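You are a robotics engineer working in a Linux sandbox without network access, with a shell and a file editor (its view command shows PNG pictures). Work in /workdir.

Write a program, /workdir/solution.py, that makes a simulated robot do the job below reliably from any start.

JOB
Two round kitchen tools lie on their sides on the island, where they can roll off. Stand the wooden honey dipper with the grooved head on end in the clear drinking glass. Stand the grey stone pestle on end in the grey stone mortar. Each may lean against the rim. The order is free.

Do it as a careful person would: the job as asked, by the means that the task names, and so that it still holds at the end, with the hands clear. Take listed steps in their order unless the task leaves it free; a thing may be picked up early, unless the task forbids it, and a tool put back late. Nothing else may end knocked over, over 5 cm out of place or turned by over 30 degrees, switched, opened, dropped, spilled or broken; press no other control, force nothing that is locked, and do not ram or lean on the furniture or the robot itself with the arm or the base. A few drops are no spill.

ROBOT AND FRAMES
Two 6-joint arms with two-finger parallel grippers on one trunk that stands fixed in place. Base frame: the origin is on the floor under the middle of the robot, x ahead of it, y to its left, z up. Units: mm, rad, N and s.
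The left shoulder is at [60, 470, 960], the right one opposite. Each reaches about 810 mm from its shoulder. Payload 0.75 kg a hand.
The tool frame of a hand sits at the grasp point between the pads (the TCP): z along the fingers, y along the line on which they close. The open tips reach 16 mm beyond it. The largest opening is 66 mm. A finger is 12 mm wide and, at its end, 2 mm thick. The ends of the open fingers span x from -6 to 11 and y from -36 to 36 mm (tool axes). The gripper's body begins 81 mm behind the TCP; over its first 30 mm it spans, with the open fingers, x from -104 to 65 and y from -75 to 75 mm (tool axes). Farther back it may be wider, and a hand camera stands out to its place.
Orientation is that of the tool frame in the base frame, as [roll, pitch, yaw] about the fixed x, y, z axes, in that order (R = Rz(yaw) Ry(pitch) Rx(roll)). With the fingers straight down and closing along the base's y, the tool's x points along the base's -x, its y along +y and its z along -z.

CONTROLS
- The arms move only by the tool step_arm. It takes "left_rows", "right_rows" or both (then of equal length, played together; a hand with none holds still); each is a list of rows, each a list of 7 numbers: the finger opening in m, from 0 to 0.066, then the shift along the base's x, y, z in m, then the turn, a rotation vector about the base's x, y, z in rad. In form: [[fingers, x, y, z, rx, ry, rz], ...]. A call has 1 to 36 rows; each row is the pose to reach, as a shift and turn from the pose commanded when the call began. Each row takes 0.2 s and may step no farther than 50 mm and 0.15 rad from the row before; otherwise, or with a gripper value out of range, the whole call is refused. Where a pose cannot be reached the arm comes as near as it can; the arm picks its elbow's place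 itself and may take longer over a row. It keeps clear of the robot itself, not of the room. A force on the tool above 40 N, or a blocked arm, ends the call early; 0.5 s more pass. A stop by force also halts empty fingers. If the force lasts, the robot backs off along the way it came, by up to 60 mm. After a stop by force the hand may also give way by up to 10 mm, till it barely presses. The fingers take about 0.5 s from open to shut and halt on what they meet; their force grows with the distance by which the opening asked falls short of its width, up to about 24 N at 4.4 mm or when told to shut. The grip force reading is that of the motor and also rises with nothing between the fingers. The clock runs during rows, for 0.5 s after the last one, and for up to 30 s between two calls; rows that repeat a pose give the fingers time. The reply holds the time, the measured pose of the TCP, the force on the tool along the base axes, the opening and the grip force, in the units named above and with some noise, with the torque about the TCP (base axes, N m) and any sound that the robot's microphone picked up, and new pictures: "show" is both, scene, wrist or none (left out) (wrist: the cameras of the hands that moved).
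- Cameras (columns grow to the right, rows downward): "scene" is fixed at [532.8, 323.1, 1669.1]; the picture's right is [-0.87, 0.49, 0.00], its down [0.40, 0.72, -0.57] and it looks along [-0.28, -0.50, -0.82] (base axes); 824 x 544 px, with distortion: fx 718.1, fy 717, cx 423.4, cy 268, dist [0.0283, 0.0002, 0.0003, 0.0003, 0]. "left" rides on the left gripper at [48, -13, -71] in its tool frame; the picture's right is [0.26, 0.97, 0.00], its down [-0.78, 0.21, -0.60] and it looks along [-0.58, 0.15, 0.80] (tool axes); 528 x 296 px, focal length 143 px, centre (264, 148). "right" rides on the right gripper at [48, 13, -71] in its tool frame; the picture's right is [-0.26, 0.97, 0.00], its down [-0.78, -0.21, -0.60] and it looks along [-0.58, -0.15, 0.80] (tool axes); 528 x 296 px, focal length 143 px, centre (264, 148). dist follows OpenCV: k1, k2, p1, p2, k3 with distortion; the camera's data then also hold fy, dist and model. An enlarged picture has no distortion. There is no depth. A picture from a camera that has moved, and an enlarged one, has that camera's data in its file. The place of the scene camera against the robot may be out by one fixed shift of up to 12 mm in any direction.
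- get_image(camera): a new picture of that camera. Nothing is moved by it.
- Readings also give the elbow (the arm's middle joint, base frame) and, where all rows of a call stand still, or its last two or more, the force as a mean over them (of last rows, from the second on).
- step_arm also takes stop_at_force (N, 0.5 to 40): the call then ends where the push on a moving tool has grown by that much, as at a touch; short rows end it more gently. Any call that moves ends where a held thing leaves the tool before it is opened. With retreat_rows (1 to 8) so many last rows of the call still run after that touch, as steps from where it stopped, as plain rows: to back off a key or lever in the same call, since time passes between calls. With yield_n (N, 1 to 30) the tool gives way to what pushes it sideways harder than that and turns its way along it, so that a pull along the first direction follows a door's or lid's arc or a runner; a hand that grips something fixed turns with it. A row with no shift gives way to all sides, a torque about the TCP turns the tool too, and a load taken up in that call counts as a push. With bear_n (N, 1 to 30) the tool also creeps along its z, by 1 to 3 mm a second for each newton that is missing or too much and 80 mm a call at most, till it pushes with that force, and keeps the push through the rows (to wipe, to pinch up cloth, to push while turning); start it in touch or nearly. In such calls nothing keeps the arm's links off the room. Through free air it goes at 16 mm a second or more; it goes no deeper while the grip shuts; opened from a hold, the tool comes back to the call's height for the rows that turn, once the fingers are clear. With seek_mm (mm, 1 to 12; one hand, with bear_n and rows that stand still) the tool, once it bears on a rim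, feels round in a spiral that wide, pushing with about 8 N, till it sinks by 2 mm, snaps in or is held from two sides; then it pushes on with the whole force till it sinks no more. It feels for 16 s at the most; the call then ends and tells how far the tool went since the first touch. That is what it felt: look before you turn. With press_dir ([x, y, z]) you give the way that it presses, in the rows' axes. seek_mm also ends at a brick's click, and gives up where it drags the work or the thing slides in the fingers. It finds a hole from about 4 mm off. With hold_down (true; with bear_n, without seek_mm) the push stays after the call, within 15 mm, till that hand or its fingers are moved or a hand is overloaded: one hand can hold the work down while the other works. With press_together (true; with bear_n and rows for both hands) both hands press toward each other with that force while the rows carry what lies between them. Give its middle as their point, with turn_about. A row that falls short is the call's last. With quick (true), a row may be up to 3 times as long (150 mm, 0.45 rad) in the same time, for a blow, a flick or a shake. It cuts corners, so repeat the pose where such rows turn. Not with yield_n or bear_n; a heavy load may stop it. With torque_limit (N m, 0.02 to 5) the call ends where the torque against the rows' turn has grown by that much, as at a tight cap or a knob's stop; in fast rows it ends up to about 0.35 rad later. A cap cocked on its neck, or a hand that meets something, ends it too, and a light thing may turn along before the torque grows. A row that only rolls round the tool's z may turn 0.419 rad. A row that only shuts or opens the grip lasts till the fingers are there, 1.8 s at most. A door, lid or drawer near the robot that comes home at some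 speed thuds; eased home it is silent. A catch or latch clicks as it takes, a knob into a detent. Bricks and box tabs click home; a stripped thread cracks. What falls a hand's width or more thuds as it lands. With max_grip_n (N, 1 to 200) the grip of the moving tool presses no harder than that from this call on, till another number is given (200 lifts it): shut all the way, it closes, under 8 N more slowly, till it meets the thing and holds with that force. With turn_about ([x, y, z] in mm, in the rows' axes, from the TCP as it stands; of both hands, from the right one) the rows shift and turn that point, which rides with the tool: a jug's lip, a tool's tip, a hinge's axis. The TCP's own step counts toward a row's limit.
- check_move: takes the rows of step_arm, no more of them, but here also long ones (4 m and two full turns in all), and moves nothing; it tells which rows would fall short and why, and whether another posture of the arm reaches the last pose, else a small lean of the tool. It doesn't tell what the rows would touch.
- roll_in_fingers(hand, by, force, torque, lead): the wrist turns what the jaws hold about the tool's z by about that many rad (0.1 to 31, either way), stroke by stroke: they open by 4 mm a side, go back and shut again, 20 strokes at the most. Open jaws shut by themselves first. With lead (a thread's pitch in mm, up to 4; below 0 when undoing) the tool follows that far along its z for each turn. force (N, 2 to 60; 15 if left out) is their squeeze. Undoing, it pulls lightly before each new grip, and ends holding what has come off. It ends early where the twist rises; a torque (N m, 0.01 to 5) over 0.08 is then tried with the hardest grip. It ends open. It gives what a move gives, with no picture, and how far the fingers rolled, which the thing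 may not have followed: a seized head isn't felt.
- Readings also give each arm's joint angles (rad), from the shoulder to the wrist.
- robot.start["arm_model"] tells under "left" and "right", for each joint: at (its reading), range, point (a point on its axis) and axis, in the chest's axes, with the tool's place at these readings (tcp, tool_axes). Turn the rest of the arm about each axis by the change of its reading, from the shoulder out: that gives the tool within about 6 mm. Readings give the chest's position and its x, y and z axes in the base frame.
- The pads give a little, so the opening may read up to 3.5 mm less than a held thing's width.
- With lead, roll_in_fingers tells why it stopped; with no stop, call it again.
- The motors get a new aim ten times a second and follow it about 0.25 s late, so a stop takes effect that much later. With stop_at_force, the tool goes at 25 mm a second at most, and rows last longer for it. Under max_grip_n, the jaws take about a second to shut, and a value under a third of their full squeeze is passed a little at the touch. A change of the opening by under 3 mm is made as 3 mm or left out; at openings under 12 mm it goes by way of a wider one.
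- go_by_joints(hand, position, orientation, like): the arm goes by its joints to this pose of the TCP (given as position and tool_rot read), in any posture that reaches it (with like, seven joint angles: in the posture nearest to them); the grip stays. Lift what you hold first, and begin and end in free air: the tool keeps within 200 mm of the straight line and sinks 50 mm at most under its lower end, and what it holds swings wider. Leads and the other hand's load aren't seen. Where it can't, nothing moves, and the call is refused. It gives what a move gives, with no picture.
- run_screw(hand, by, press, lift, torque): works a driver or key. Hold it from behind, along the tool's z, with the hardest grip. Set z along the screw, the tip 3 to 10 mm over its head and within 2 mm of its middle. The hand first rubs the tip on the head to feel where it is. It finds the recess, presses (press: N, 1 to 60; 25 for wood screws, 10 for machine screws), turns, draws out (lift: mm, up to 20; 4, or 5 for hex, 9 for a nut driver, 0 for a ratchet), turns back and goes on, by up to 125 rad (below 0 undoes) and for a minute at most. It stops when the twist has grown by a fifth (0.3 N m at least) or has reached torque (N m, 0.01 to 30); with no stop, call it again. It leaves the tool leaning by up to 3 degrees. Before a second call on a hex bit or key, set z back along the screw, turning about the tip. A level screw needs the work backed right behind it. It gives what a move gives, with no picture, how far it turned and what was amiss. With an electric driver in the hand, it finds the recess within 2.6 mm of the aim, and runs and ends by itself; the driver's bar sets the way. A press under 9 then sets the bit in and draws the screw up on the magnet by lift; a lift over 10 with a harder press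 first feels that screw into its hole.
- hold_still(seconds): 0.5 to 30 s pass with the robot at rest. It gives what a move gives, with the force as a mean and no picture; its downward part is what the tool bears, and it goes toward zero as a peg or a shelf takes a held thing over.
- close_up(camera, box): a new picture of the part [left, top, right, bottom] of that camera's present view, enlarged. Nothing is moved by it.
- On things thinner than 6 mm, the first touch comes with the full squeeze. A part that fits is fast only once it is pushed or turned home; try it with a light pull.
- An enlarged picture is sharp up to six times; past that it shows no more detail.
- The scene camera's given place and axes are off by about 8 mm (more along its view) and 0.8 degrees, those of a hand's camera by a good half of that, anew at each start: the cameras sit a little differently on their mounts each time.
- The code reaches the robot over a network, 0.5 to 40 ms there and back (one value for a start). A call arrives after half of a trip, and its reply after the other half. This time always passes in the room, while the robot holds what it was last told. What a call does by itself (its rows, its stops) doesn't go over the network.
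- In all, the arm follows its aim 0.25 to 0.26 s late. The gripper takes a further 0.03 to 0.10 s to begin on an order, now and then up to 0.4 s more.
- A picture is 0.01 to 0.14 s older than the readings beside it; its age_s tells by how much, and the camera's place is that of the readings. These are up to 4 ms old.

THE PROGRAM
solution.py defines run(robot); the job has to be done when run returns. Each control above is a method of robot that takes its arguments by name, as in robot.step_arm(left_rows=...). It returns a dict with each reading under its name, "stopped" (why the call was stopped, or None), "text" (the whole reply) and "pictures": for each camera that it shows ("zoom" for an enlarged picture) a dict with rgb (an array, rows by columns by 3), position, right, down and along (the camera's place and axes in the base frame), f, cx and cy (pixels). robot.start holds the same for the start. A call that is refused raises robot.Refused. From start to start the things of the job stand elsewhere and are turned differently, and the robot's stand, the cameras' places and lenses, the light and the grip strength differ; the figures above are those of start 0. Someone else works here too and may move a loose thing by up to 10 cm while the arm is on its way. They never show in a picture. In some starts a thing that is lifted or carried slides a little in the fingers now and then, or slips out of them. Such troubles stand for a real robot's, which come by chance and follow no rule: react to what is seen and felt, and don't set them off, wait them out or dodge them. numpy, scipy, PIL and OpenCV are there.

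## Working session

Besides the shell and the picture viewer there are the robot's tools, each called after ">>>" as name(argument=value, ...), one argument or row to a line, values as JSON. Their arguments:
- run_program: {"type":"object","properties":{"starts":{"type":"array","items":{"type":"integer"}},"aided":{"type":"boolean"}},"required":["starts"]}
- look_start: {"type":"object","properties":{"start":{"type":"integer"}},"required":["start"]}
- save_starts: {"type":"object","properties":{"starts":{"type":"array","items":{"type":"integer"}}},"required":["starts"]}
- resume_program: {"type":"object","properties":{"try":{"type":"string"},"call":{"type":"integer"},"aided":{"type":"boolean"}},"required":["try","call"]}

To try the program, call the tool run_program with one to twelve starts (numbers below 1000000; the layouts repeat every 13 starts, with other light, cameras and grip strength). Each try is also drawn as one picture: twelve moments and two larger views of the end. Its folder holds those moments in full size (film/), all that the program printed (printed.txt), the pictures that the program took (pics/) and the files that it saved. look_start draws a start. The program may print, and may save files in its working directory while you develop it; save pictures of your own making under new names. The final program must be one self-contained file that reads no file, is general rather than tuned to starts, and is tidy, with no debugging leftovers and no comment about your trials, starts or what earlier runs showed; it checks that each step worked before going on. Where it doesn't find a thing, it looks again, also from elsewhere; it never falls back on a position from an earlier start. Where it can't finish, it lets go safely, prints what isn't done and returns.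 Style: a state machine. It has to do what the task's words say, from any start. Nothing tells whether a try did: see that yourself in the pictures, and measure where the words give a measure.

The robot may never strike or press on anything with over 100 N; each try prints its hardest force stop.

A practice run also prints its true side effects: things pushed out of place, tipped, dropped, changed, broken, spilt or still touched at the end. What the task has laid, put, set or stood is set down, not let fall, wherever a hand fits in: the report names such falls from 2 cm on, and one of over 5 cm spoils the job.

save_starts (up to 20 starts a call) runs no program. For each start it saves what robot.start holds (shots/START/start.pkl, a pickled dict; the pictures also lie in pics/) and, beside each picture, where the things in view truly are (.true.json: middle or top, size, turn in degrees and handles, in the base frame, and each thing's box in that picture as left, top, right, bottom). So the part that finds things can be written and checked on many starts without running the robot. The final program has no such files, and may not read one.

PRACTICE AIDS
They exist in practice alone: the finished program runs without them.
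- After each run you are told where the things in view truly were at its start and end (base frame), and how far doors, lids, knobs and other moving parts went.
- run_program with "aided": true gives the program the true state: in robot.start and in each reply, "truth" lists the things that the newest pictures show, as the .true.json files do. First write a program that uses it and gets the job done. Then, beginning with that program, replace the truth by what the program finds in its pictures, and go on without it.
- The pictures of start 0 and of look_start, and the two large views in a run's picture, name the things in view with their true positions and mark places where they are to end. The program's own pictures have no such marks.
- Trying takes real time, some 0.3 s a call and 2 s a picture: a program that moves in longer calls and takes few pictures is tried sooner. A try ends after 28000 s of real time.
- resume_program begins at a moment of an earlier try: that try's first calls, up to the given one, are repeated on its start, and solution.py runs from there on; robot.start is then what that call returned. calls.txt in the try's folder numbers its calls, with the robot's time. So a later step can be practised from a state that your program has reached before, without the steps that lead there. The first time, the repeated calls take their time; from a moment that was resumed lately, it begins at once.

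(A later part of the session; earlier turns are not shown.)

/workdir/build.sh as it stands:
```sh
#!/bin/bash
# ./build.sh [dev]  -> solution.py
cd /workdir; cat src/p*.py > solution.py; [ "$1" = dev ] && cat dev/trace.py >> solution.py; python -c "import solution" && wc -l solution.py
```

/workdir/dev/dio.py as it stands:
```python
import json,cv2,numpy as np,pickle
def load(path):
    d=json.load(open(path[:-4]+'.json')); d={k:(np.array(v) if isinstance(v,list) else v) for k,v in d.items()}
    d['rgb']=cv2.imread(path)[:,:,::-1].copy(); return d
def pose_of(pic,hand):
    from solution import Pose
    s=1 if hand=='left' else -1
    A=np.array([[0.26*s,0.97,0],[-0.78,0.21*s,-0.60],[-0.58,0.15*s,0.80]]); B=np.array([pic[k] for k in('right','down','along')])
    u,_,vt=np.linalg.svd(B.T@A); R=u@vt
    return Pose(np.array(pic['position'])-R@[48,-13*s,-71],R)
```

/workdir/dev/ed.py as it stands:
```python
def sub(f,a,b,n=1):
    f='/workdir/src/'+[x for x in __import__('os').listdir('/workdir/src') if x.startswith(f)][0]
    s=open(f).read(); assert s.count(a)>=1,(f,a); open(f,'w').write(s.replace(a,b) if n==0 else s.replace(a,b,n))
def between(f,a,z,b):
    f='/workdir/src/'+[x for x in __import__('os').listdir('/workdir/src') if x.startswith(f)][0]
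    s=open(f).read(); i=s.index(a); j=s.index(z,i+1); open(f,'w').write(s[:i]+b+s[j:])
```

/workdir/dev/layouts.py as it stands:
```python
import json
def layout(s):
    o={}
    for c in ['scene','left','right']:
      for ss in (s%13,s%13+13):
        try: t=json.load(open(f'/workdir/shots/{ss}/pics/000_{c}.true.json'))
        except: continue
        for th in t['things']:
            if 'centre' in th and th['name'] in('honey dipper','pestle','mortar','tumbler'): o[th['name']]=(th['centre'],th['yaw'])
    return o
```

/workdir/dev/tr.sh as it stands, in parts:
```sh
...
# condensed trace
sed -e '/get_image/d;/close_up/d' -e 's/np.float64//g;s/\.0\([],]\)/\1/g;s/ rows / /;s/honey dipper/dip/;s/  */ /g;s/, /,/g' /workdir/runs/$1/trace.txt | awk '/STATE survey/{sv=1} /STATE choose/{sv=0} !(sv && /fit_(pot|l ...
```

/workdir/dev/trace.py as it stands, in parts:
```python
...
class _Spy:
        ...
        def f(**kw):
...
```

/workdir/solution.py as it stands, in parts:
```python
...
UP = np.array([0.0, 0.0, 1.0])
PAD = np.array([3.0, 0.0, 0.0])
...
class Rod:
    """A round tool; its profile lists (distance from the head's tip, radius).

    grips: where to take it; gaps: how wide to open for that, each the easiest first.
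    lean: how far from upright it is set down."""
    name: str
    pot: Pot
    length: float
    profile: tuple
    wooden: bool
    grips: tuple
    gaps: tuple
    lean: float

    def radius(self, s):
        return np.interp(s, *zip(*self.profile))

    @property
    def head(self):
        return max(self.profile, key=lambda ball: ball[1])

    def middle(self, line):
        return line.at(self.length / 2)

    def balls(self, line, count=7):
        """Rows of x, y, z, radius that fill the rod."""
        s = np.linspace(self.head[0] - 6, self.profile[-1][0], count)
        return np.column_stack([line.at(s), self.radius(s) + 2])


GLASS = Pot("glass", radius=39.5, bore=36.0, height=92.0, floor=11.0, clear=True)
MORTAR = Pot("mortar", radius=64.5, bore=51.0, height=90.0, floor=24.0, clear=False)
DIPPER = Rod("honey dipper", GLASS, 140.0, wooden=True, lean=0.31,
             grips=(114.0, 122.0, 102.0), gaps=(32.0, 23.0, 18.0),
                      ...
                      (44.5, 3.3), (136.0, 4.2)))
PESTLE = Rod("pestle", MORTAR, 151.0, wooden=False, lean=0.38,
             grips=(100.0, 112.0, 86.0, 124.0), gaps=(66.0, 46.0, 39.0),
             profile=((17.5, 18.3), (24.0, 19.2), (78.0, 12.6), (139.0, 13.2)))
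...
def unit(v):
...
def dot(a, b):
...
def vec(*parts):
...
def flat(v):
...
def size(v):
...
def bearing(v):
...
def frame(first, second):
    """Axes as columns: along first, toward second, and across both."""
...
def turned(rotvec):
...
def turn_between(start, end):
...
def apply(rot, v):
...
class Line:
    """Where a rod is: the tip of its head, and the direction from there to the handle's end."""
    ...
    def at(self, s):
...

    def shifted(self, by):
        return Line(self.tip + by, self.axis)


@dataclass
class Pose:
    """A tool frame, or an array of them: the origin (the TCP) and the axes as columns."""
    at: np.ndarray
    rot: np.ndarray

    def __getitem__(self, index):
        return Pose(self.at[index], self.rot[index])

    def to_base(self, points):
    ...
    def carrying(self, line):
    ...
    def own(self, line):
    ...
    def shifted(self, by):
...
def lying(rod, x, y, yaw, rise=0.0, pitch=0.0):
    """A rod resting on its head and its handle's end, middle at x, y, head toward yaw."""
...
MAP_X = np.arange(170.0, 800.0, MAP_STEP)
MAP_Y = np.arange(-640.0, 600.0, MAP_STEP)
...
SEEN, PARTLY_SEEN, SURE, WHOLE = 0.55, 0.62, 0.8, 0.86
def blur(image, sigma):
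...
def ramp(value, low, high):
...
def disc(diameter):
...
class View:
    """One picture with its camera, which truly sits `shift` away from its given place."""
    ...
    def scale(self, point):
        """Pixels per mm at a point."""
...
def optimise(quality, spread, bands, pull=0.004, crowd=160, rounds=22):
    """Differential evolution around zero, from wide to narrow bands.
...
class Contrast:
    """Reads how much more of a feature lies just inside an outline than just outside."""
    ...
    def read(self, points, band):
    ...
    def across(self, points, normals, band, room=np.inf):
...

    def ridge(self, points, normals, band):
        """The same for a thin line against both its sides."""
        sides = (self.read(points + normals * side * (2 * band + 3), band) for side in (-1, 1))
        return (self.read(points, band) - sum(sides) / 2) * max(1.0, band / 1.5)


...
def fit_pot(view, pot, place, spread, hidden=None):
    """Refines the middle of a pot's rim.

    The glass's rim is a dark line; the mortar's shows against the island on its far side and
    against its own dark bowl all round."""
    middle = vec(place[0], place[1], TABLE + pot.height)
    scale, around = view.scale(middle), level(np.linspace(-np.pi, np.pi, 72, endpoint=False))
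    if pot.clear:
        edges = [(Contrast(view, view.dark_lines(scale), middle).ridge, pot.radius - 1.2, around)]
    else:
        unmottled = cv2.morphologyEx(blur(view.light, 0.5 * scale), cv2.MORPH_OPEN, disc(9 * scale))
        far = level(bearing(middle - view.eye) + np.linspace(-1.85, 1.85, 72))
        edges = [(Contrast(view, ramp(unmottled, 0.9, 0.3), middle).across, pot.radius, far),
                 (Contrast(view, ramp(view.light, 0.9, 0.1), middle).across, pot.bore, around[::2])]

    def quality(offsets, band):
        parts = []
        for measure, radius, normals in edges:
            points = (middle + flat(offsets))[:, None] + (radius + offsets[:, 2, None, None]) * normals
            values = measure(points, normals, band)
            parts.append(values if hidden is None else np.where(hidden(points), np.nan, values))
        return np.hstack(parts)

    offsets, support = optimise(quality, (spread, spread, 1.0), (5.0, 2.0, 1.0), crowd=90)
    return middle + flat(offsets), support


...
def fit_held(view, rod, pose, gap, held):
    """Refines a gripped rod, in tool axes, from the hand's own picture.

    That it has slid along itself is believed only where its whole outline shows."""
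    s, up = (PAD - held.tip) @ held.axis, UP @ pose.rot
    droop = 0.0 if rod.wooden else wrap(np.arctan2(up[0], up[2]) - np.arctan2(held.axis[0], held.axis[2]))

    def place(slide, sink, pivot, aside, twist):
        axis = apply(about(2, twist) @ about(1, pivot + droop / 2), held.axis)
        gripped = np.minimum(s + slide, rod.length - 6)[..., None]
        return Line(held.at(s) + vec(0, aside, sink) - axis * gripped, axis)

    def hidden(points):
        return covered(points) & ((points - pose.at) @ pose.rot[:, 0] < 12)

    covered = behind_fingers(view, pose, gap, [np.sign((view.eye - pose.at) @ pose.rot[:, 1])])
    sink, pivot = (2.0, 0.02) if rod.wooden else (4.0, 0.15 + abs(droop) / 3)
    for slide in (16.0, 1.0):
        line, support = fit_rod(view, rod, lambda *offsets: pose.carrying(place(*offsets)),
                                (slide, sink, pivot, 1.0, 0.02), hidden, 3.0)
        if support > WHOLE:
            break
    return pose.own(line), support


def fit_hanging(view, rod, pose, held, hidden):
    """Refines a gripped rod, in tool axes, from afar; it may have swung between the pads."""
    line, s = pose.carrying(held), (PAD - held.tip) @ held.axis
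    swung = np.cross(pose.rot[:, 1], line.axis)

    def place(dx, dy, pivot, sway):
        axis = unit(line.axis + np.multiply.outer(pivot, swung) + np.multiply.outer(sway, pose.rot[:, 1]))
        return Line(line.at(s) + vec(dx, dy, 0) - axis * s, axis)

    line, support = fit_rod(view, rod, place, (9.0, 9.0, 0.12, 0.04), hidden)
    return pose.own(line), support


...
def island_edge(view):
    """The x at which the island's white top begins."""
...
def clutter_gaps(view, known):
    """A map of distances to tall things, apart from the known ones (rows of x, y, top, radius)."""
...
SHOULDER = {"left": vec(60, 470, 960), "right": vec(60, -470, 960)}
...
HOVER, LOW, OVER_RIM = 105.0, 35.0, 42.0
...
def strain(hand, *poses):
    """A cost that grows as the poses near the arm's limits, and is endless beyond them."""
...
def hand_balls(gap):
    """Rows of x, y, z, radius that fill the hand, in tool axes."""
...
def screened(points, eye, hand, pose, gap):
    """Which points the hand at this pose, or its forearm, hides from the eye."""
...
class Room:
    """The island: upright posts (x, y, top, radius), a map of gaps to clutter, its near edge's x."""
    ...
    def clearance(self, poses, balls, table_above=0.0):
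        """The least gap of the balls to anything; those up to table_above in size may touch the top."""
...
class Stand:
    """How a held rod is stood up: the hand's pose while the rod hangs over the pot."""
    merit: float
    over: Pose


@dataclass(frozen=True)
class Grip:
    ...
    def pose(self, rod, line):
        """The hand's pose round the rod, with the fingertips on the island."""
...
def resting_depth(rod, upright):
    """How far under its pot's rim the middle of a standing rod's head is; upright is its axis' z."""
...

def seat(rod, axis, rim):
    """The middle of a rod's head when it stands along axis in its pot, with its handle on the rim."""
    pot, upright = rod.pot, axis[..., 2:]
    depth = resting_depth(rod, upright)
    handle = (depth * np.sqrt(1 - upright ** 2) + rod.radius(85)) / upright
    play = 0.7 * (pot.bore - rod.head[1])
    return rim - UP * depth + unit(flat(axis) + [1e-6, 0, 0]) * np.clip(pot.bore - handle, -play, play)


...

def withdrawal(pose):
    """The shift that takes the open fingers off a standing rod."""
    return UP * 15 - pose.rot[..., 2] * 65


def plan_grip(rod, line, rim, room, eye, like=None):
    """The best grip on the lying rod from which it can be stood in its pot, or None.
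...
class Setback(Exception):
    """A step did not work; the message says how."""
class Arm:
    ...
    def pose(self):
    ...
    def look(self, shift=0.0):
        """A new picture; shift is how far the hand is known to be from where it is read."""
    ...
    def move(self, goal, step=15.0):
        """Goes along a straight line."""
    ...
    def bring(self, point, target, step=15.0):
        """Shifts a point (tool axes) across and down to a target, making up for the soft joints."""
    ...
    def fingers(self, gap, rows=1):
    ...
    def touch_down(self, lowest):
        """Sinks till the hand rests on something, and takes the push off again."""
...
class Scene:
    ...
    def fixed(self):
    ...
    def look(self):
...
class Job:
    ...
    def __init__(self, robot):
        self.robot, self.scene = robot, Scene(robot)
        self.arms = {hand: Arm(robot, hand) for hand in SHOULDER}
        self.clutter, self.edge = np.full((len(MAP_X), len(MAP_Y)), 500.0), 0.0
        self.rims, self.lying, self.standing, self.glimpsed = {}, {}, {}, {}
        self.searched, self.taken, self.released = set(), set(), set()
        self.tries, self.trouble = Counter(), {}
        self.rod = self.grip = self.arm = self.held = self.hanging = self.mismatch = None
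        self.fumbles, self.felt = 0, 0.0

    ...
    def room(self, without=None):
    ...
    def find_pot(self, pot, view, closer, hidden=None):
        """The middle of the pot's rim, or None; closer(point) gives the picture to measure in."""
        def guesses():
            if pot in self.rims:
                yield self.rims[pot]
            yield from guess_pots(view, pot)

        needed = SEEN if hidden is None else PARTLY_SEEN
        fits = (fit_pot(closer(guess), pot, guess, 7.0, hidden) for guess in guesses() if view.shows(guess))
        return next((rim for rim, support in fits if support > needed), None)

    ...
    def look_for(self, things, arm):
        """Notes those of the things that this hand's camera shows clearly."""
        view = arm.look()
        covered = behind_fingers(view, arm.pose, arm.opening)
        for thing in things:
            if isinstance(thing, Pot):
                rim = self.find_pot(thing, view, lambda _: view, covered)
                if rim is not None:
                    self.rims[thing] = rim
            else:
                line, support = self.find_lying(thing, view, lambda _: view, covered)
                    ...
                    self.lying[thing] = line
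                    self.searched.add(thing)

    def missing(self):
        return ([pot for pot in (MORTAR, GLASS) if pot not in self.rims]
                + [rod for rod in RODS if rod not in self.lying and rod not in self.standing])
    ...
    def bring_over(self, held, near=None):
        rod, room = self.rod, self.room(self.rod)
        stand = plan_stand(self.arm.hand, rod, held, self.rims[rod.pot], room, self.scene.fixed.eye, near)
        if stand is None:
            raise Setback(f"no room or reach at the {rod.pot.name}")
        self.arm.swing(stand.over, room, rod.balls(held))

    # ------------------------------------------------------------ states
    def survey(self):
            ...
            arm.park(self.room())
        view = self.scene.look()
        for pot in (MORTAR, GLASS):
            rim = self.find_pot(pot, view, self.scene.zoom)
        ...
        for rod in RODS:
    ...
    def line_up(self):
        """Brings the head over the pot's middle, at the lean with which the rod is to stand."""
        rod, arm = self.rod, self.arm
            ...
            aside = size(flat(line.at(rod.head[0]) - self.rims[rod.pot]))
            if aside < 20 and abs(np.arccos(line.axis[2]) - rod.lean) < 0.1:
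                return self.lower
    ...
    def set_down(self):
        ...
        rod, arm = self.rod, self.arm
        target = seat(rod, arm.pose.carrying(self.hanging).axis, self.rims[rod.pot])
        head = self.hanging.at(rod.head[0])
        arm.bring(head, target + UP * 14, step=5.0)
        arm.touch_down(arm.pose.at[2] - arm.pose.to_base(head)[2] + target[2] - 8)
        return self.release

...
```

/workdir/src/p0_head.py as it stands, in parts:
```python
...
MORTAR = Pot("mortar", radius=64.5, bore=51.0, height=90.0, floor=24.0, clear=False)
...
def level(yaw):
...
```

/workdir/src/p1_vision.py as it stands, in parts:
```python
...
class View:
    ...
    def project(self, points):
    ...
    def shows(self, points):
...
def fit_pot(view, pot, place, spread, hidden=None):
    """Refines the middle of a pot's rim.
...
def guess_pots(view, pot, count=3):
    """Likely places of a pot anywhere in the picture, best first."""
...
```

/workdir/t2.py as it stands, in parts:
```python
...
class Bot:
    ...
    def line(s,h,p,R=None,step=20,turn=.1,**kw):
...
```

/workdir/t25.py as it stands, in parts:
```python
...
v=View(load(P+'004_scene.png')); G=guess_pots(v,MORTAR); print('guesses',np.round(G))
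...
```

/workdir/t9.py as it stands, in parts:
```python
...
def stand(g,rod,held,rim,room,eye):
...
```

```bash
cd /workdir && cat >> t25.py <<'EOF'
ims=[]
def draw(view,r):
    im=np.ascontiguousarray(view.rgb.astype(np.uint8)[:,:,::-1])
    for rad in(64.5,51):
        for u in view.project(r+rad*level(np.arange(0,6.3,.1))): cv2.circle(im,tuple(u.round().astype(int).tolist()),1,(0,0,255),-1)
    ims.append(cv2.resize(im,None,fx=500/im.shape[0],fy=500/im.shape[0]))
draw(z,fit_pot(z,MORTAR,G[0],7.)[0])
for gs in guess_pots(h,MORTAR):
    r,s=fit_pot(h,MORTAR,gs,7.,cov); print(gs.round(),r.round(),s,h.shows(gs))
    if s>.6 and len(ims)<2: draw(h,r)
cv2.imwrite('m.png',np.hstack(ims))
EOF
python t25.py | tail -3
```

```text
[ 534. -302.  990.] [ 540. -312.  990.] 0.7865168539325843 True
[ 336. -268.  990.] [ 338. -269.  990.] 0.09009009009009009 True
[ 320. -326.  990.] [ 306. -310.  990.] 0.1446280991735537 True
```

View /workdir/m.png

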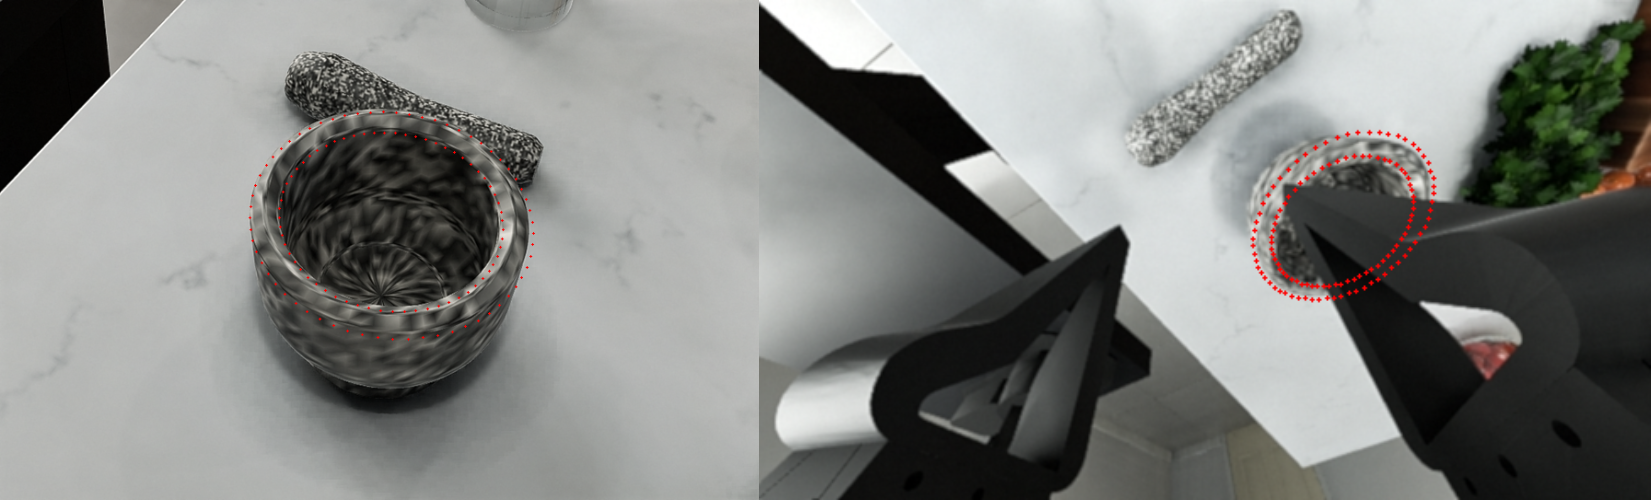

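```bash
cd /workdir && cat >> t25.py <<'EOF'
m=vec(540,-312,990); line=lying(PESTLE,504,-193,np.radians(-174)); posts=np.array([(*m,64.5),(*g,39.5)])
for name,known in(('map made before the search',posts[1:]),('after',np.vstack([posts,[(x,y,z+r,r) for x,y,z,r in PESTLE.balls(line)]]))):
    print(name,plan_grip(PESTLE,line,m,Room(posts,clutter_gaps(v,known),island_edge(v)),v.eye))
EOF
python t25.py | tail -2 | sed 's/np.float64//g'
cat > t26.py <<'EOF'
import sys,pickle,numpy as np,cv2
sys.path.insert(0,'dev')
from dio import load
from solution import *
O=[o for o in pickle.load(open('dev/mortars.pkl','rb')) if o['state']=='survey']
seen=set(); R=[]
for o in O:
    s=o['run'].split('start')[1]
    if s in seen: continue
    seen.add(s); view=View(load(o['pic'])); middle,_=fit_pot(view,MORTAR,o['fit']-o['bias'],7.); scale=view.scale(middle)
    un=cv2.morphologyEx(blur(view.light, 0.5 * scale), cv2.MORPH_OPEN, disc(9 * scale))
    far = level(bearing(middle - view.eye) + np.linspace(-1.85, 1.85, 72)); around=level(np.linspace(-np.pi,np.pi,72,endpoint=False))
    a,b=Contrast(view, ramp(un, 0.9, 0.3), middle),Contrast(view, ramp(view.light, 0.9, 0.1), middle)
    def q(o,band):
        c=(middle+o[:,:3]*[1,1,0])[:,None]
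        return np.hstack([a.across(c+(64+o[:,2,None,None])*far+o[:,4,None,None]*UP,far,band),b.across(c+(50+o[:,3,None,None])*around,around,band)])
    x,sup=optimise(q,(3,3,3,3,2),(3.,2.,1.)); v=q(x[None],2.)[0]; R.append([*x,np.mean(v[:72]>.15),np.mean(v[72:]>.15)])
R=np.array(R); print(np.percentile(R,[0,10,50,90,100],axis=0).round(2))
EOF
python t26.py
```

```text
map made before the search None
after Grip(hand='right', side=-1, s=100.0, tilt=0.0, gap=46.0, roll=(0.0), skew=(0.0), draw=(35.0))
[[-2.13 -0.07 -1.98 -0.98 -4.96  0.65  0.65]
 [-1.18 -0.04 -0.59  0.32 -1.93  0.76  0.72]
 [-0.23  0.11  0.53  1.31 -0.64  0.97  0.78]
 [ 0.13  0.79  1.27  2.07  0.61  1.    0.85]
 [ 0.22  3.68  2.07  2.37  1.17  1.    0.89]]
```

```bash
cd /workdir && cat > /tmp/e.py <<'EOF'
import sys; sys.path.insert(0,'dev')
from ed import *
sub('p1','''    def ridge(self, points, normals, band):
''','''    def against_ground(self, points, normals, band):
        """The same, but unseen where something alike lies behind the outline."""
        return np.where(self.read(points + normals * 7, 2.0) > 0.7, np.nan, self.across(points, normals, band))

    def ridge(self, points, normals, band):
''')
sub('p1','''middle).across, pot.radius, far),''','''middle).against_ground, pot.radius, far),''')
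sub('p4','''        view = self.scene.look()
        for pot in (MORTAR, GLASS):''','''        view = self.overview = self.scene.look()
        for pot in (MORTAR, GLASS):''')
sub('p4','''                self.searched.add(thing)
        return self.choose
''','''                self.searched.add(thing)
        self.clutter = clutter_gaps(self.overview, self.room().posts)
        return self.choose
''')
sub('p4','''        self.clutter, self.edge = np.full((len(MAP_X), len(MAP_Y)), 500.0), 0.0
''','''        self.overview, self.edge = self.scene.fixed, 0.0
        self.clutter = np.full((len(MAP_X), len(MAP_Y)), 500.0)
''')
EOF
python /tmp/e.py && ./build.sh && python t25.py | head -8 | tail -5| cut -c1-120; python t24.py | head -3
cat > t27.py <<'EOF'
# whole mortar search on low-res start pictures and on all survey zooms of unaided runs
import sys,glob,os,json,numpy as np
sys.path.insert(0,'dev')
from dio import load
from layouts import layout
from solution import *
from multiprocessing import Pool
def job(f):
    s=int(f.split('start')[1].split('/')[0]); v=View(load(f)); t=np.array(layout(s)['mortar'][0][:2])
    pics=sorted(glob.glob(os.path.dirname(f)+'/*_zoom.png')); z=View(load([p for p in pics if p>f][0]))
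    G=guess_pots(v,MORTAR); r,sup=fit_pot(z,MORTAR,G[0],7.)
    wrong=[fit_pot(v,MORTAR,g,7.) for g in G[1:]]; w=max([0]+[b for a,b in wrong if size(a-r)>8])
    return f[5:],size(G[0]-r),size(r[:2]-t),sup,w
F=[sorted(glob.glob(r+'/pics/*_scene.png'))[1] for r in sorted(glob.glob('runs/01[1-9]_*'))]
R=Pool(2).map(job,F); A=np.array([r[1:] for r in R]); print(len(R),'guess off, err, sup, wrong sup'); print(np.percentile(A,[0,5,50,95,100],axis=0).round(2))
for r in sorted(R,key=lambda r:r[3])[:3]: print(r)
EOF
python t27.py
```

```text
1468 solution.py
7.0 (array([ 576.55649308, -363.20343857,  990.        ]), np.float64(0.31007751937984496))
10.0 (array([ 557.55056672, -318.96063329,  990.        ]), np.float64(0.7198952879581152))
14.0 (array([ 557.49999891, -318.87628078,  990.        ]), np.float64(0.7198952879581152))
mortar2 [ 557. -319.  990.] 0.7198952879581152
glass [518. -54. 992.] 0.9523809523809523
new survey err [0.1 0.3 0.5 2.4] sup [0.71 0.75 0.76 0.85] accepted worst 2.4
new line_up err [0.3 2.4 2.7 4.8] sup [0.65 0.69 0.71 0.78] accepted worst 4.8
new lower err [ 0.3  1.5  2.7 29. ] sup [0.3  0.65 0.71 0.8 ] accepted worst 2.7
59 guess off, err, sup, wrong sup
[[ 0.    1.72  0.    0.14]
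 [ 3.38  2.15  0.75  0.15]
 [ 6.58 10.87  0.85  0.29]
 [12.54 26.09  0.9   0.39]
 [16.59 49.9   0.91  0.67]]
('017_start68/pics/004_scene.png', np.float64(0.0), np.float64(10.04987562112089), np.float64(0.0), np.float64(0.15873015873015872))
('018_start102/pics/004_scene.png', np.float64(12.980933604714863), np.float64(49.89892539739913), np.float64(0.31007751937984496), np.float64(0.6718346253229974))
('012_start23/pics/004_scene.png', np.float64(7.716406050275545), np.float64(11.0334257441031), np.float64(0.7319223985890652), np.float64(0.2898550724637681))
```

```bash
cd /workdir && python - <<'EOF'
import sys; sys.path.insert(0,'dev')
from ed import *
sub('p4','''        needed = SEEN if hidden is None else PARTLY_SEEN
        fits = (fit_pot(closer(guess), pot, guess, 7.0, hidden) for guess in guesses() if view.shows(guess))
''','''        needed, spread = SEEN if hidden is None else PARTLY_SEEN, pot.radius / 5.5
        fits = (fit_pot(closer(guess), pot, guess, spread, hidden) for guess in guesses() if view.shows(guess))
''')
EOF
./build.sh; sed -i 's/G\[0\],7\.)/G[0],11.7)/' t27.py; python t27.py; rm -rf /tmp/src_019; cp -r src /tmp/src_019
python - <<'EOF'
import pickle
L=pickle.load(open('/workdir/runs/017_start68/log.pkl','rb'))
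calls=[(n,kw) for n,kw,r in L[58:68]]
open('/workdir/solution.py','w').write('''import numpy as np
CALLS=%r
def show(robot,tag):
    r=robot.close_up(camera='scene',box=[200,250,600,544]); T={t['name']:t for t in r['truth']}
    p,m=T.get('pestle'),T.get('mortar')
    print(tag,p and (p['centre'],p['yaw'],p.get('tilt')),m and m['centre'])
def run(robot):
    show(robot,58)
    for k,(n,kw) in enumerate(CALLS):
        r=getattr(robot,n)(**kw); show(robot,(59+k,r['right_position'],r['right_opening']))
'''%calls)
EOF
```

```text
1468 solution.py
59 guess off, err, sup, wrong sup
[[ 0.    1.69  0.    0.  ]
 [ 3.39  2.17  0.75  0.15]
 [ 6.67 10.85  0.84  0.28]
 [12.67 25.8   0.9   0.38]
 [35.31 30.87  0.91  0.4 ]]
('017_start68/pics/004_scene.png', np.float64(0.0), np.float64(10.04987562112089), np.float64(0.0), np.float64(0.15873015873015872))
('018_start102/pics/004_scene.png', np.float64(35.30906691950579), np.float64(11.285289864627929), np.float64(0.7198952879581152), 0)
('012_start23/pics/004_scene.png', np.float64(7.6329014446141725), np.float64(11.107530620398947), np.float64(0.7407407407407407), np.float64(0.2898550724637681))
```

>>> resume_program(
  try="017_start68",
  call=58,
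  aided=true,
)

```text
start 68: the program ran to its end; ended at 150 s after 21 calls; force stops 0; side effects: none; picture: runs/019_start68/film.png
truly, at the start (base frame, mm): honey dipper middle [390.0, -23.0, 912.0], turned 75.0 degrees; tumbler top [508.0, 120.0, 912.0], turned 24.0 degrees; pestle middle [332.0, -272.0, 919.0], turned -32.0 degrees; mortar top [521.0, -172.0, 924.0], turned 58.0 degrees; mortar middle [521.0, -172.0, 945.0], turned 58.0 degrees; tumbler middle [508.0, 120.0, 946.0], turned 24.0 degrees; piece of bread middle [649.0, -56.0, 980.0]; piece of bread middle [664.0, -92.0, 971.0]; piece of bread middle [659.0, -85.0, 953.0]; piece of bread middle [649.0, -41.0, 950.0]; piece of bread middle [673.0, -75.0, 968.0]; piece of bread middle [664.0, -24.0, 974.0]; piece of bread middle [684.0, -104.0, 956.0]; piece of bread middle [655.0, -16.0, 950.0]; piece of bread middle [687.0, -49.0, 981.0]; piece of bread middle [702.0, -95.0, 968.0]
truly, at the end (base frame, mm): honey dipper middle [390.0, -23.0, 912.0], turned 75.0 degrees; tumbler top [508.0, 120.0, 912.0], turned 24.0 degrees; pestle middle [499.0, -177.0, 980.0], turned 9.0 degrees; mortar top [521.0, -172.0, 924.0], turned 58.0 degrees; mortar middle [521.0, -172.0, 945.0], turned 58.0 degrees; piece of bread middle [649.0, -56.0, 980.0]; piece of bread middle [664.0, -92.0, 971.0]; piece of bread middle [659.0, -85.0, 953.0]; piece of bread middle [673.0, -75.0, 968.0]; piece of bread middle [649.0, -41.0, 950.0]; piece of bread middle [684.0, -104.0, 956.0]; piece of bread middle [664.0, -24.0, 974.0]; piece of bread middle [702.0, -95.0, 968.0]; piece of bread middle [687.0, -49.0, 981.0]; piece of bread middle [691.0, -77.0, 952.0]; piece of bread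 middle [655.0, -16.0, 950.0]
58 ([505.0, -171.0, 1005.0], 5.0, 109) [521.0, -172.0, 945.0]
(59, [468.6, -181.6, 1053.3], 26.4) ([485.0, -180.0, 1012.0], 5.0, 109) [521.0, -172.0, 945.0]
(60, [466.9, -183.3, 1048.0], 26.4) ([484.0, -182.0, 1008.0], 5.0, 109) [521.0, -172.0, 945.0]
(61, [467.8, -183.0, 1043.7], 26.4) ([485.0, -182.0, 1003.0], 5.0, 109) [521.0, -172.0, 945.0]
(62, [468.2, -183.1, 1037.8], 26.4) ([485.0, -181.0, 998.0], 5.0, 109) [521.0, -172.0, 945.0]
(63, [468.0, -183.2, 1036.6], 26.4) ([485.0, -181.0, 997.0], 5.0, 110) [521.0, -172.0, 945.0]
(64, [468.7, -183.2, 1036.5], 26.4) ([486.0, -181.0, 997.0], 5.0, 110) [521.0, -172.0, 945.0]
(65, [466.9, -183.2, 1035.8], 26.4) ([484.0, -181.0, 997.0], 5.0, 111) [521.0, -172.0, 945.0]
(66, [466.7, -183.5, 1035.2], 31.4) ([499.0, -177.0, 980.0], 9.0, 140) [521.0, -172.0, 945.0]
(67, [466.9, -183.7, 1035.2], 44.4) ([499.0, -177.0, 980.0], 9.0, 140) [521.0, -172.0, 945.0]
(68, [413.8, -198.4, 1089.9], 44.4) ([499.0, -177.0, 980.0], 9.0, 140) [521.0, -172.0, 945.0]
```

```bash
cd /workdir && cat > dev/xlib.py <<'EOF'

class _A(Arm):
    def __init__(s,robot,hand):
        s.robot,s.hand,s.readings=robot,hand,robot.start; s.gap,s.sides=0.,np.zeros(6)
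def tru(robot):
    r=robot.close_up(camera='scene',box=[200,250,600,544]); T={t['name']:t for t in r['truth']}
    p,m=T['pestle'],vec(*T['mortar']['centre'][:2],924); th=np.radians(p['tilt']-90)
    ax=UP*np.cos(th)-level(np.radians(p['yaw']))*np.sin(th); L=Line(np.array(p['centre'])-ax*75.5,ax)
    return L,m
def show(robot,tag):
    L,m=tru(robot); h=L.at(20)-m
    print(tag,'head',h.round(1),'off %.0f lean %.0f'%(size(flat(h)),np.degrees(np.arccos(L.axis[2]))))
    return L,m
EOF
cat > /tmp/x.py <<'EOF'
def run(robot):
    a=_A(robot,'right'); L,m=show(robot,'begin'); d=unit(flat(L.axis)); hd=a.pose.own(L).at(20)
    for off in(0,10,16,20,24,28):
        a.bring(hd,m+d*off+UP*34,step=5.); a.touch_down(a.pose.at[2]-25); L,m=show(robot,off); hd=a.pose.own(L).at(20)
        a.move(a.pose.shifted(UP*14),5.)
EOF
cat src/p*.py dev/xlib.py /tmp/x.py > solution.py
```

```text
(no output)
```

>>> resume_program(
  try="017_start68",
  call=58,
  aided=true,
)

```text
start 68: the program ran to its end; ended at 195 s after 58 calls; force stops 0; side effects: pestle is still touched; picture: runs/020_start68/film.png
truly, at the start (base frame, mm): honey dipper middle [390.0, -23.0, 912.0], turned 75.0 degrees; tumbler top [508.0, 120.0, 912.0], turned 24.0 degrees; pestle middle [332.0, -272.0, 919.0], turned -32.0 degrees; mortar top [521.0, -172.0, 924.0], turned 58.0 degrees; mortar middle [521.0, -172.0, 945.0], turned 58.0 degrees; tumbler middle [508.0, 120.0, 946.0], turned 24.0 degrees; piece of bread middle [649.0, -56.0, 980.0]; piece of bread middle [664.0, -92.0, 971.0]; piece of bread middle [659.0, -85.0, 953.0]; piece of bread middle [649.0, -41.0, 950.0]; piece of bread middle [673.0, -75.0, 968.0]; piece of bread middle [664.0, -24.0, 974.0];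 piece of bread middle [684.0, -104.0, 956.0]; piece of bread middle [655.0, -16.0, 950.0]; piece of bread middle [687.0, -49.0, 981.0]; piece of bread middle [702.0, -95.0, 968.0]
truly, at the end (base frame, mm): honey dipper middle [390.0, -23.0, 912.0], turned 75.0 degrees; tumbler top [508.0, 120.0, 912.0], turned 24.0 degrees; pestle middle [469.0, -177.0, 1001.0], turned 16.0 degrees; mortar top [518.0, -171.0, 924.0], turned 62.0 degrees; mortar middle [518.0, -171.0, 945.0], turned 62.0 degrees; piece of bread middle [664.0, -92.0, 971.0]; piece of bread middle [659.0, -85.0, 953.0]; piece of bread middle [649.0, -56.0, 980.0]; piece of bread middle [649.0, -41.0, 950.0]; piece of bread middle [673.0, -75.0, 968.0]; piece of bread middle [684.0, -104.0, 956.0]; piece of bread middle [664.0, -24.0, 974.0]; piece of bread middle [655.0, -16.0, 950.0]; piece of bread middle [691.0, -77.0, 952.0]; piece of bread middle [702.0, -95.0, 968.0]; piece of bread middle [687.0, -49.0, 981.0]
begin head [ 2.   2.6 28.5] off 3 lean 19
0 head [ 1.6  0.9 20.5] off 2 lean 22
10 head [-9.8 -0.3 20.7] off 10 lean 25
16 head [-16.   -1.2  21.1] off 16 lean 26
20 head [-14.2  -1.6  20.5] off 14 lean 27
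24 head [-2.8  2.3 22.9] off 4 lean 39
28 head [ 9.2 12.3 72.1] off 15 lean 86
```

```bash
cd /workdir && cat >> dev/xlib.py <<'EOF'
def setlean(a,L,lean,d):
    want=np.cos(lean)*UP+np.sin(lean)*d; w=np.cross(L.axis,want); R=turned(w); h=L.at(20)
    a.move(Pose(h+R@(a.pose.at-h),R@a.pose.rot),5.)
EOF
cat > /tmp/x.py <<'EOF'
def run(robot):
    a=_A(robot,'right'); L,m=show(robot,'begin'); d=unit(flat(L.axis))
    for off in(14,19,23,27,30):
        setlean(a,L,0.03,d); L,m=tru(robot); hd=a.pose.own(L).at(20)
        a.bring(hd,m+d*off+UP*40,step=5.); a.touch_down(a.pose.at[2]-30); show(robot,off)
        a.move(a.pose.shifted(UP*20),5.); L,m=tru(robot)
EOF
cat src/p*.py dev/xlib.py /tmp/x.py > solution.py
```

```text
(no output)
```

>>> resume_program(
  try="017_start68",
  call=58,
  aided=true,
)

```text
start 68: the program ran to its end; ended at 192 s after 63 calls; force stops 0; side effects: pestle is still touched; picture: runs/021_start68/film.png
truly, at the start (base frame, mm): honey dipper middle [390.0, -23.0, 912.0], turned 75.0 degrees; tumbler top [508.0, 120.0, 912.0], turned 24.0 degrees; pestle middle [332.0, -272.0, 919.0], turned -32.0 degrees; mortar top [521.0, -172.0, 924.0], turned 58.0 degrees; mortar middle [521.0, -172.0, 945.0], turned 58.0 degrees; tumbler middle [508.0, 120.0, 946.0], turned 24.0 degrees; piece of bread middle [649.0, -56.0, 980.0]; piece of bread middle [664.0, -92.0, 971.0]; piece of bread middle [659.0, -85.0, 953.0]; piece of bread middle [649.0, -41.0, 950.0]; piece of bread middle [673.0, -75.0, 968.0]; piece of bread middle [664.0, -24.0, 974.0]; piece of bread middle [684.0, -104.0, 956.0]; piece of bread middle [655.0, -16.0, 950.0]; piece of bread middle [687.0, -49.0, 981.0]; piece of bread middle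 [702.0, -95.0, 968.0]
truly, at the end (base frame, mm): honey dipper middle [390.0, -23.0, 912.0], turned 75.0 degrees; tumbler top [508.0, 120.0, 912.0], turned 24.0 degrees; pestle middle [490.0, -174.0, 1013.0], turned 9.0 degrees; mortar top [521.0, -172.0, 924.0], turned 58.0 degrees; mortar middle [521.0, -172.0, 945.0], turned 58.0 degrees; piece of bread middle [664.0, -92.0, 971.0]; piece of bread middle [649.0, -56.0, 980.0]; piece of bread middle [659.0, -85.0, 953.0]; piece of bread middle [673.0, -75.0, 968.0]; piece of bread middle [684.0, -104.0, 956.0]; piece of bread middle [649.0, -41.0, 950.0]; piece of bread middle [702.0, -95.0, 968.0]; piece of bread middle [664.0, -24.0, 974.0]; piece of bread middle [687.0, -49.0, 981.0]; piece of bread middle [691.0, -77.0, 952.0]; piece of bread middle [655.0, -16.0, 950.0]
begin head [ 2.   2.6 28.5] off 3 lean 19
14 head [-14.1  -0.6  19.5] off 14 lean 2
19 head [-20.   -3.2  19.5] off 20 lean 1
23 head [-22.1  -2.7  19.5] off 22 lean 2
27 head [-22.3  -1.1  19.7] off 22 lean 5
30 head [-22.3  -1.9  19.9] off 22 lean 7
```

```bash
cd /workdir; cat >> dev/xlib.py <<'EOF'
def trials(robot,T,hand='right'):
    a=_A(robot,hand); L,m=tru(robot); d=unit(flat(L.axis))
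    for lean,off in T:
        setlean(a,L,np.radians(lean),d); L,m=tru(robot); hd=a.pose.own(L).at(20)
        a.bring(hd,m+d*off+UP*34,step=5.); a.touch_down(a.pose.at[2]-25); show(robot,(lean,off))
        a.fingers(a.opening+5,rows=2); L,m=show(robot,'   ->')
        if L.axis[2]<0.8: return
        a.fingers(0,rows=3); a.move(a.pose.shifted(UP*14),5.); L,m=tru(robot)
EOF
echo "def run(robot): trials(robot,[(15,20),(15,16),(18,20),(18,16),(11,20),(11,14),(22,14),(25,10),(15,10)])" > /tmp/x.py
cat src/p*.py dev/xlib.py /tmp/x.py > solution.py
```

```text
(no output)
```

>>> resume_program(
  try="017_start68",
  call=58,
  aided=true,
)

```text
start 68: the program ran to its end; ended at 172 s after 40 calls; force stops 0; side effects: none; picture: runs/022_start68/film.png
truly, at the start (base frame, mm): honey dipper middle [390.0, -23.0, 912.0], turned 75.0 degrees; tumbler top [508.0, 120.0, 912.0], turned 24.0 degrees; pestle middle [332.0, -272.0, 919.0], turned -32.0 degrees; mortar top [521.0, -172.0, 924.0], turned 58.0 degrees; mortar middle [521.0, -172.0, 945.0], turned 58.0 degrees; tumbler middle [508.0, 120.0, 946.0], turned 24.0 degrees; piece of bread middle [649.0, -56.0, 980.0]; piece of bread middle [664.0, -92.0, 971.0]; piece of bread middle [659.0, -85.0, 953.0]; piece of bread middle [649.0, -41.0, 950.0]; piece of bread middle [673.0, -75.0, 968.0]; piece of bread middle [664.0, -24.0, 974.0]; piece of bread middle [684.0, -104.0, 956.0]; piece of bread middle [655.0, -16.0, 950.0]; piece of bread middle [687.0, -49.0, 981.0]; piece of bread middle [702.0, -95.0, 968.0]
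truly, at the end (base frame, mm): honey dipper middle [390.0, -23.0, 912.0], turned 75.0 degrees; tumbler top [508.0, 120.0, 912.0], turned 24.0 degrees; pestle middle [498.0, -175.0, 980.0], turned 5.0 degrees; mortar top [521.0, -172.0, 924.0], turned 58.0 degrees; mortar middle [521.0, -172.0, 945.0], turned 58.0 degrees; piece of bread middle [664.0, -92.0, 971.0]; piece of bread middle [649.0, -56.0, 980.0]; piece of bread middle [659.0, -85.0, 953.0]; piece of bread middle [673.0, -75.0, 968.0]; piece of bread middle [684.0, -104.0, 956.0]; piece of bread middle [649.0, -41.0, 950.0]; piece of bread middle [702.0, -95.0, 968.0]; piece of bread middle [664.0, -24.0, 974.0]; piece of bread middle [691.0, -77.0, 952.0]; piece of bread middle [687.0, -49.0, 981.0]; piece of bread middle [694.0, -57.0, 964.0]
(15, 20) head [-18.9  -1.3  20.9] off 19 lean 17
   -> head [-15.8  -2.5  21.1] off 16 lean 26
(15, 16) head [-16.6   0.2  20.1] off 17 lean 14
   -> head [-17.   -1.2  21.1] off 17 lean 26
(18, 20) head [-16.9  -3.2  20.2] off 17 lean 18
   -> head [20.   0.8 21.1] off 20 lean 51
```

```bash
cd /workdir && cat >> dev/xlib.py <<'EOF'
def wall(robot,T,hand='right',sign=1):
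    a=_A(robot,hand); L,m=tru(robot); d=unit(flat(L.axis))*sign
    for lean,err,side in T:
        own=a.pose.own(L); s=(PAD-own.tip)@own.axis
        a.bring(own.at(20),m+UP*34,step=5.); L,m=tru(robot)
        setlean(a,L,np.radians(lean),d); L,m=tru(robot); own=a.pose.own(L); s=(PAD-own.tip)@own.axis
        rest=np.radians(20.5); goal=m+d*(22+(s-20)*np.sin(rest)+err)+np.cross(UP,d)*side+UP*(20+(s-20)*np.cos(rest))
        a.bring(own.at(s),goal+UP*14,step=5.); a.touch_down(a.pose.at[2]-22); L,m=show(robot,(lean,err,side,round(s)))
        print('   grip err',((L.at(s)-goal)@d+err).round(1),end='')
        a.fingers(a.opening+5,rows=2); L,m=show(robot,'   ->')
        if L.axis[2]<0.8: return
        a.fingers(0,rows=3); a.move(a.pose.shifted(UP*14),5.); L,m=tru(robot)
EOF
echo "def run(robot): wall(robot,[(10,0,0),(10,-4,0),(10,3,0),(10,0,6),(10,-8,0),(10,-4,-6),(10,6,0),(10,-12,0),(10,9,0)])" > /tmp/x.py
cat src/p*.py dev/xlib.py /tmp/x.py > solution.py
```

```text
(no output)
```

>>> resume_program(
  try="017_start68",
  call=58,
  aided=true,
)

```text
start 68: the program ran to its end; ended at 217 s after 85 calls; force stops 0; side effects: none; picture: runs/023_start68/film.png
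truly, at the start (base frame, mm): honey dipper middle [390.0, -23.0, 912.0], turned 75.0 degrees; tumbler top [508.0, 120.0, 912.0], turned 24.0 degrees; pestle middle [332.0, -272.0, 919.0], turned -32.0 degrees; mortar top [521.0, -172.0, 924.0], turned 58.0 degrees; mortar middle [521.0, -172.0, 945.0], turned 58.0 degrees; tumbler middle [508.0, 120.0, 946.0], turned 24.0 degrees; piece of bread middle [649.0, -56.0, 980.0]; piece of bread middle [664.0, -92.0, 971.0]; piece of bread middle [659.0, -85.0, 953.0]; piece of bread middle [649.0, -41.0, 950.0]; piece of bread middle [673.0, -75.0, 968.0]; piece of bread middle [664.0, -24.0, 974.0]; piece of bread middle [684.0, -104.0, 956.0]; piece of bread middle [655.0, -16.0, 950.0]; piece of bread middle [687.0, -49.0, 981.0]; piece of bread middle [702.0, -95.0, 968.0]
truly, at the end (base frame, mm): honey dipper middle [390.0, -23.0, 912.0], turned 75.0 degrees; tumbler top [508.0, 120.0, 912.0], turned 24.0 degrees; pestle middle [497.0, -176.0, 981.0], turned 16.0 degrees; mortar top [519.0, -172.0, 924.0], turned 59.0 degrees; mortar middle [519.0, -172.0, 945.0], turned 59.0 degrees; piece of bread middle [664.0, -92.0, 971.0]; piece of bread middle [649.0, -56.0, 980.0]; piece of bread middle [659.0, -85.0, 953.0]; piece of bread middle [673.0, -75.0, 968.0]; piece of bread middle [684.0, -104.0, 956.0]; piece of bread middle [649.0, -41.0, 950.0]; piece of bread middle [664.0, -24.0, 974.0]; piece of bread middle [702.0, -95.0, 968.0]; piece of bread middle [691.0, -77.0, 952.0]; piece of bread middle [687.0, -49.0, 981.0]; piece of bread middle [655.0, -16.0, 950.0]
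(10, 0, 0, 119) head [-16.8  -0.3  20.7] off 17 lean 25
   grip err 1.9   -> head [-16.8  -0.3  20.7] off 17 lean 25
(10, -4, 0, 118) head [-23.9  -0.3  20.6] off 24 lean 16
   grip err -5.6   -> head [-21.5  -0.9  21.2] off 22 lean 21
(10, 3, 0, 116) head [-7.1  3.7 21.5] off 8 lean 35
   grip err 6.5   -> head [-7.1  3.7 21.5] off 8 lean 35
(10, 0, 6, 113) head [-16.2  -4.9  24.1] off 17 lean 26
   grip err 3.5   -> head [-15.2  -4.9  21.1] off 16 lean 26
(10, -8, 0, 127) head [-7.9  5.7 33.3] off 10 lean 24
   grip err -8.9   -> head [16.4  7.  18.4] off 18 lean 46
```

```bash
cd /workdir && cat > /tmp/e.py <<'EOF'
import sys; sys.path.insert(0,'dev')
from ed import *
sub('p0','''    lean: how far from upright it is set down."""''','''    leans: how far from upright it may be brought into its pot, the best first; it rests at the last."""''')
sub('p0','    lean: float\n','    leans: tuple\n')
sub('p0','lean=0.31,','leans=(0.31,),')
sub('p0','lean=0.38,','leans=(0.2, 0.36),')
sub('p0','''    def shifted(self, by):
        return Line(self.tip + by, self.axis)
''','''    def shifted(self, by):
        return Line(self.tip + by, self.axis)

    @property
    def lean(self):
        return np.arccos(self.axis[..., 2])

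    @property
    def gripped_at(self):
        """For a line in tool axes: the distance from the head's tip to the pads."""
        return (PAD - self.tip) @ self.axis
''')
sub('p1','s, up = (PAD - held.tip) @ held.axis, UP @ pose.rot','s, up = held.gripped_at, UP @ pose.rot')
sub('p1','line, s = pose.carrying(held), (PAD - held.tip) @ held.axis','line, s = pose.carrying(held), held.gripped_at')
sub('p2','''    merit: float
    over: Pose
''','''    merit: float
    over: Pose
    lean: float
''')
between('p2','def seat(','def withdrawal(','''def seated(rod, held, rot, rim):
    """The pose of a hand, turned by rot, whose rod has its head on the bottom and its handle on the rim.

    A rod that is held more upright than it rests is swung between the pads by the pot's wall. So it
    is let go lying against the rim: a fall onto the rim would kick its head across the bottom."""
    pot, axis, hinge = rod.pot, apply(rot, held.axis), rot[..., 1]
    if len(rod.leans) > 1:
        steepest = unit(UP - hinge[..., 2:] * hinge)
        aside = np.cross(hinge, steepest)
        swing = np.arccos(np.minimum(np.minimum(np.cos(rod.leans[-1]), axis[..., 2:]) / steepest[..., 2:], 1))
        axis = np.cos(swing) * steepest + np.copysign(np.sin(swing), dot(axis, aside)) * aside
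    upright = axis[..., 2:]
    depth = resting_depth(rod, upright)
    handle = (depth * np.sqrt(1 - upright ** 2) + rod.radius(85)) / upright
    play = 0.7 * (pot.bore - rod.head[1])
    head = rim - UP * depth + unit(flat(axis) + [1e-6, 0, 0]) * np.clip(pot.bore - handle, -play, play)
    return Pose(head + axis * (held.gripped_at - rod.head[0]) - apply(rot, held.at(held.gripped_at)), rot)


def plan_stand(hand, rod, held, rim, room, eye, near=None):
    """The best way to stand the held rod in the pot with that rim, or None.

    Where the hand is over the pot already, near is its pose."""
    veers = (0, -45, 45, 180) if len(rod.leans) > 1 else (0, -45, 45, -90, 90, 180)
    turn, veer, lean = np.array(list(product(np.radians(np.arange(-75, 76, 15)),
                                             np.radians(veers), rod.leans))).T
    heading = bearing(rim - SHOULDER[hand]) + turn
    axis = np.cos(lean)[:, None] * UP + np.sin(lean)[:, None] * level(heading + veer)
    rot = frame(axis, level(heading)) @ frame(held.axis, UP).T
    leant = seated(rod, held, rot, rim)
    down = Pose(rim - UP * resting_depth(rod, axis[:, 2:]) - apply(rot, held.at(rod.head[0])), rot)
    over = down.shifted(UP * (rod.pot.height - rod.pot.floor + OVER_RIM))
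    balls = hand_balls(2 * rod.radius(110) + 16)
    free = np.min([room.clearance(pose, balls) for pose in (down, leant)], axis=0)
    shown = 1 - screened(over.to_base(held.at(np.linspace(5, 85, 6))), eye, hand, over, 20).mean(axis=-1)
    merit = (np.minimum(free, 24) - strain(hand, over, leant, leant.shifted(withdrawal(leant))) + 14 * shown
             - 2 * np.abs(turn) - 5 * np.abs(np.sin(veer)) - 1.5 * np.abs(veer) - 60 * (lean - rod.leans[0]))
    if near is not None:
        merit -= 25 * size(turn_between(near.rot, rot))
    merit = np.where(free > 1, merit, -np.inf)
    k = merit.argmax()
    return Stand(merit[k], over[k], lean[k]) if np.isfinite(merit[k]) else None


''')
sub('p4','''        stand = plan_stand(self.arm.hand, rod, held, self.rims[rod.pot], room, self.scene.fixed.eye, near)
        if stand is None:
            raise Setback(f"no room or reach at the {rod.pot.name}")
        self.arm.swing(stand.over, room, rod.balls(held))
''','''        self.stand = plan_stand(self.arm.hand, rod, held, self.rims[rod.pot], room, self.scene.fixed.eye, near)
        if self.stand is None:
            raise Setback(f"no room or reach at the {rod.pot.name}")
        self.arm.swing(self.stand.over, room, rod.balls(held))
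''')
sub('p4','self.rod = self.grip = self.arm =','self.rod = self.grip = self.stand = self.arm =')
sub('p4','abs(np.arccos(line.axis[2]) - rod.lean) < 0.1','abs(line.lean - self.stand.lean) < 0.1')
sub('p4','''Brings the head over the pot's middle, at the lean with which the rod is to stand.''','''Brings the head over the pot's middle, at the lean with which the rod is to go in.''')
sub('p4','''        target = seat(rod, arm.pose.carrying(self.hanging).axis, self.rims[rod.pot])
        head = self.hanging.at(rod.head[0])
        arm.bring(head, target + UP * 14, step=5.0)
        arm.touch_down(arm.pose.at[2] - arm.pose.to_base(head)[2] + target[2] - 8)
''','''        goal = seated(rod, self.hanging, arm.pose.rot, self.rims[rod.pot])
        arm.bring(PAD, goal.to_base(PAD) + UP * 14, step=5.0)
        arm.touch_down(goal.at[2] - 8)
''')
EOF
cp -r src /tmp/src_019b; python /tmp/e.py && ./build.sh; grep -n "seat(" solution.py; sed -n '60,200p' dev/trace.py
```

```text
1487 solution.py
def _descend(self,goal,step):
    try: _dsc(self,goal,step)
    finally: _say('  resid',(self.pose.at-goal.at).round())
Arm.descend=_descend
def run(robot):
    try:
        j=_J[0]=Job(_Spy(robot)); j.run()
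        print({r.name[:3]:int(np.degrees(np.arccos(l.axis[2]))) for r,l in j.standing.items()},'cpu %.0f'%_tm.process_time())
    except Exception: _say(_tb.format_exc()); print(_tb.format_exc()[-500:])
    finally: _pk.dump(_LOG,open('log.pkl','wb'))
```

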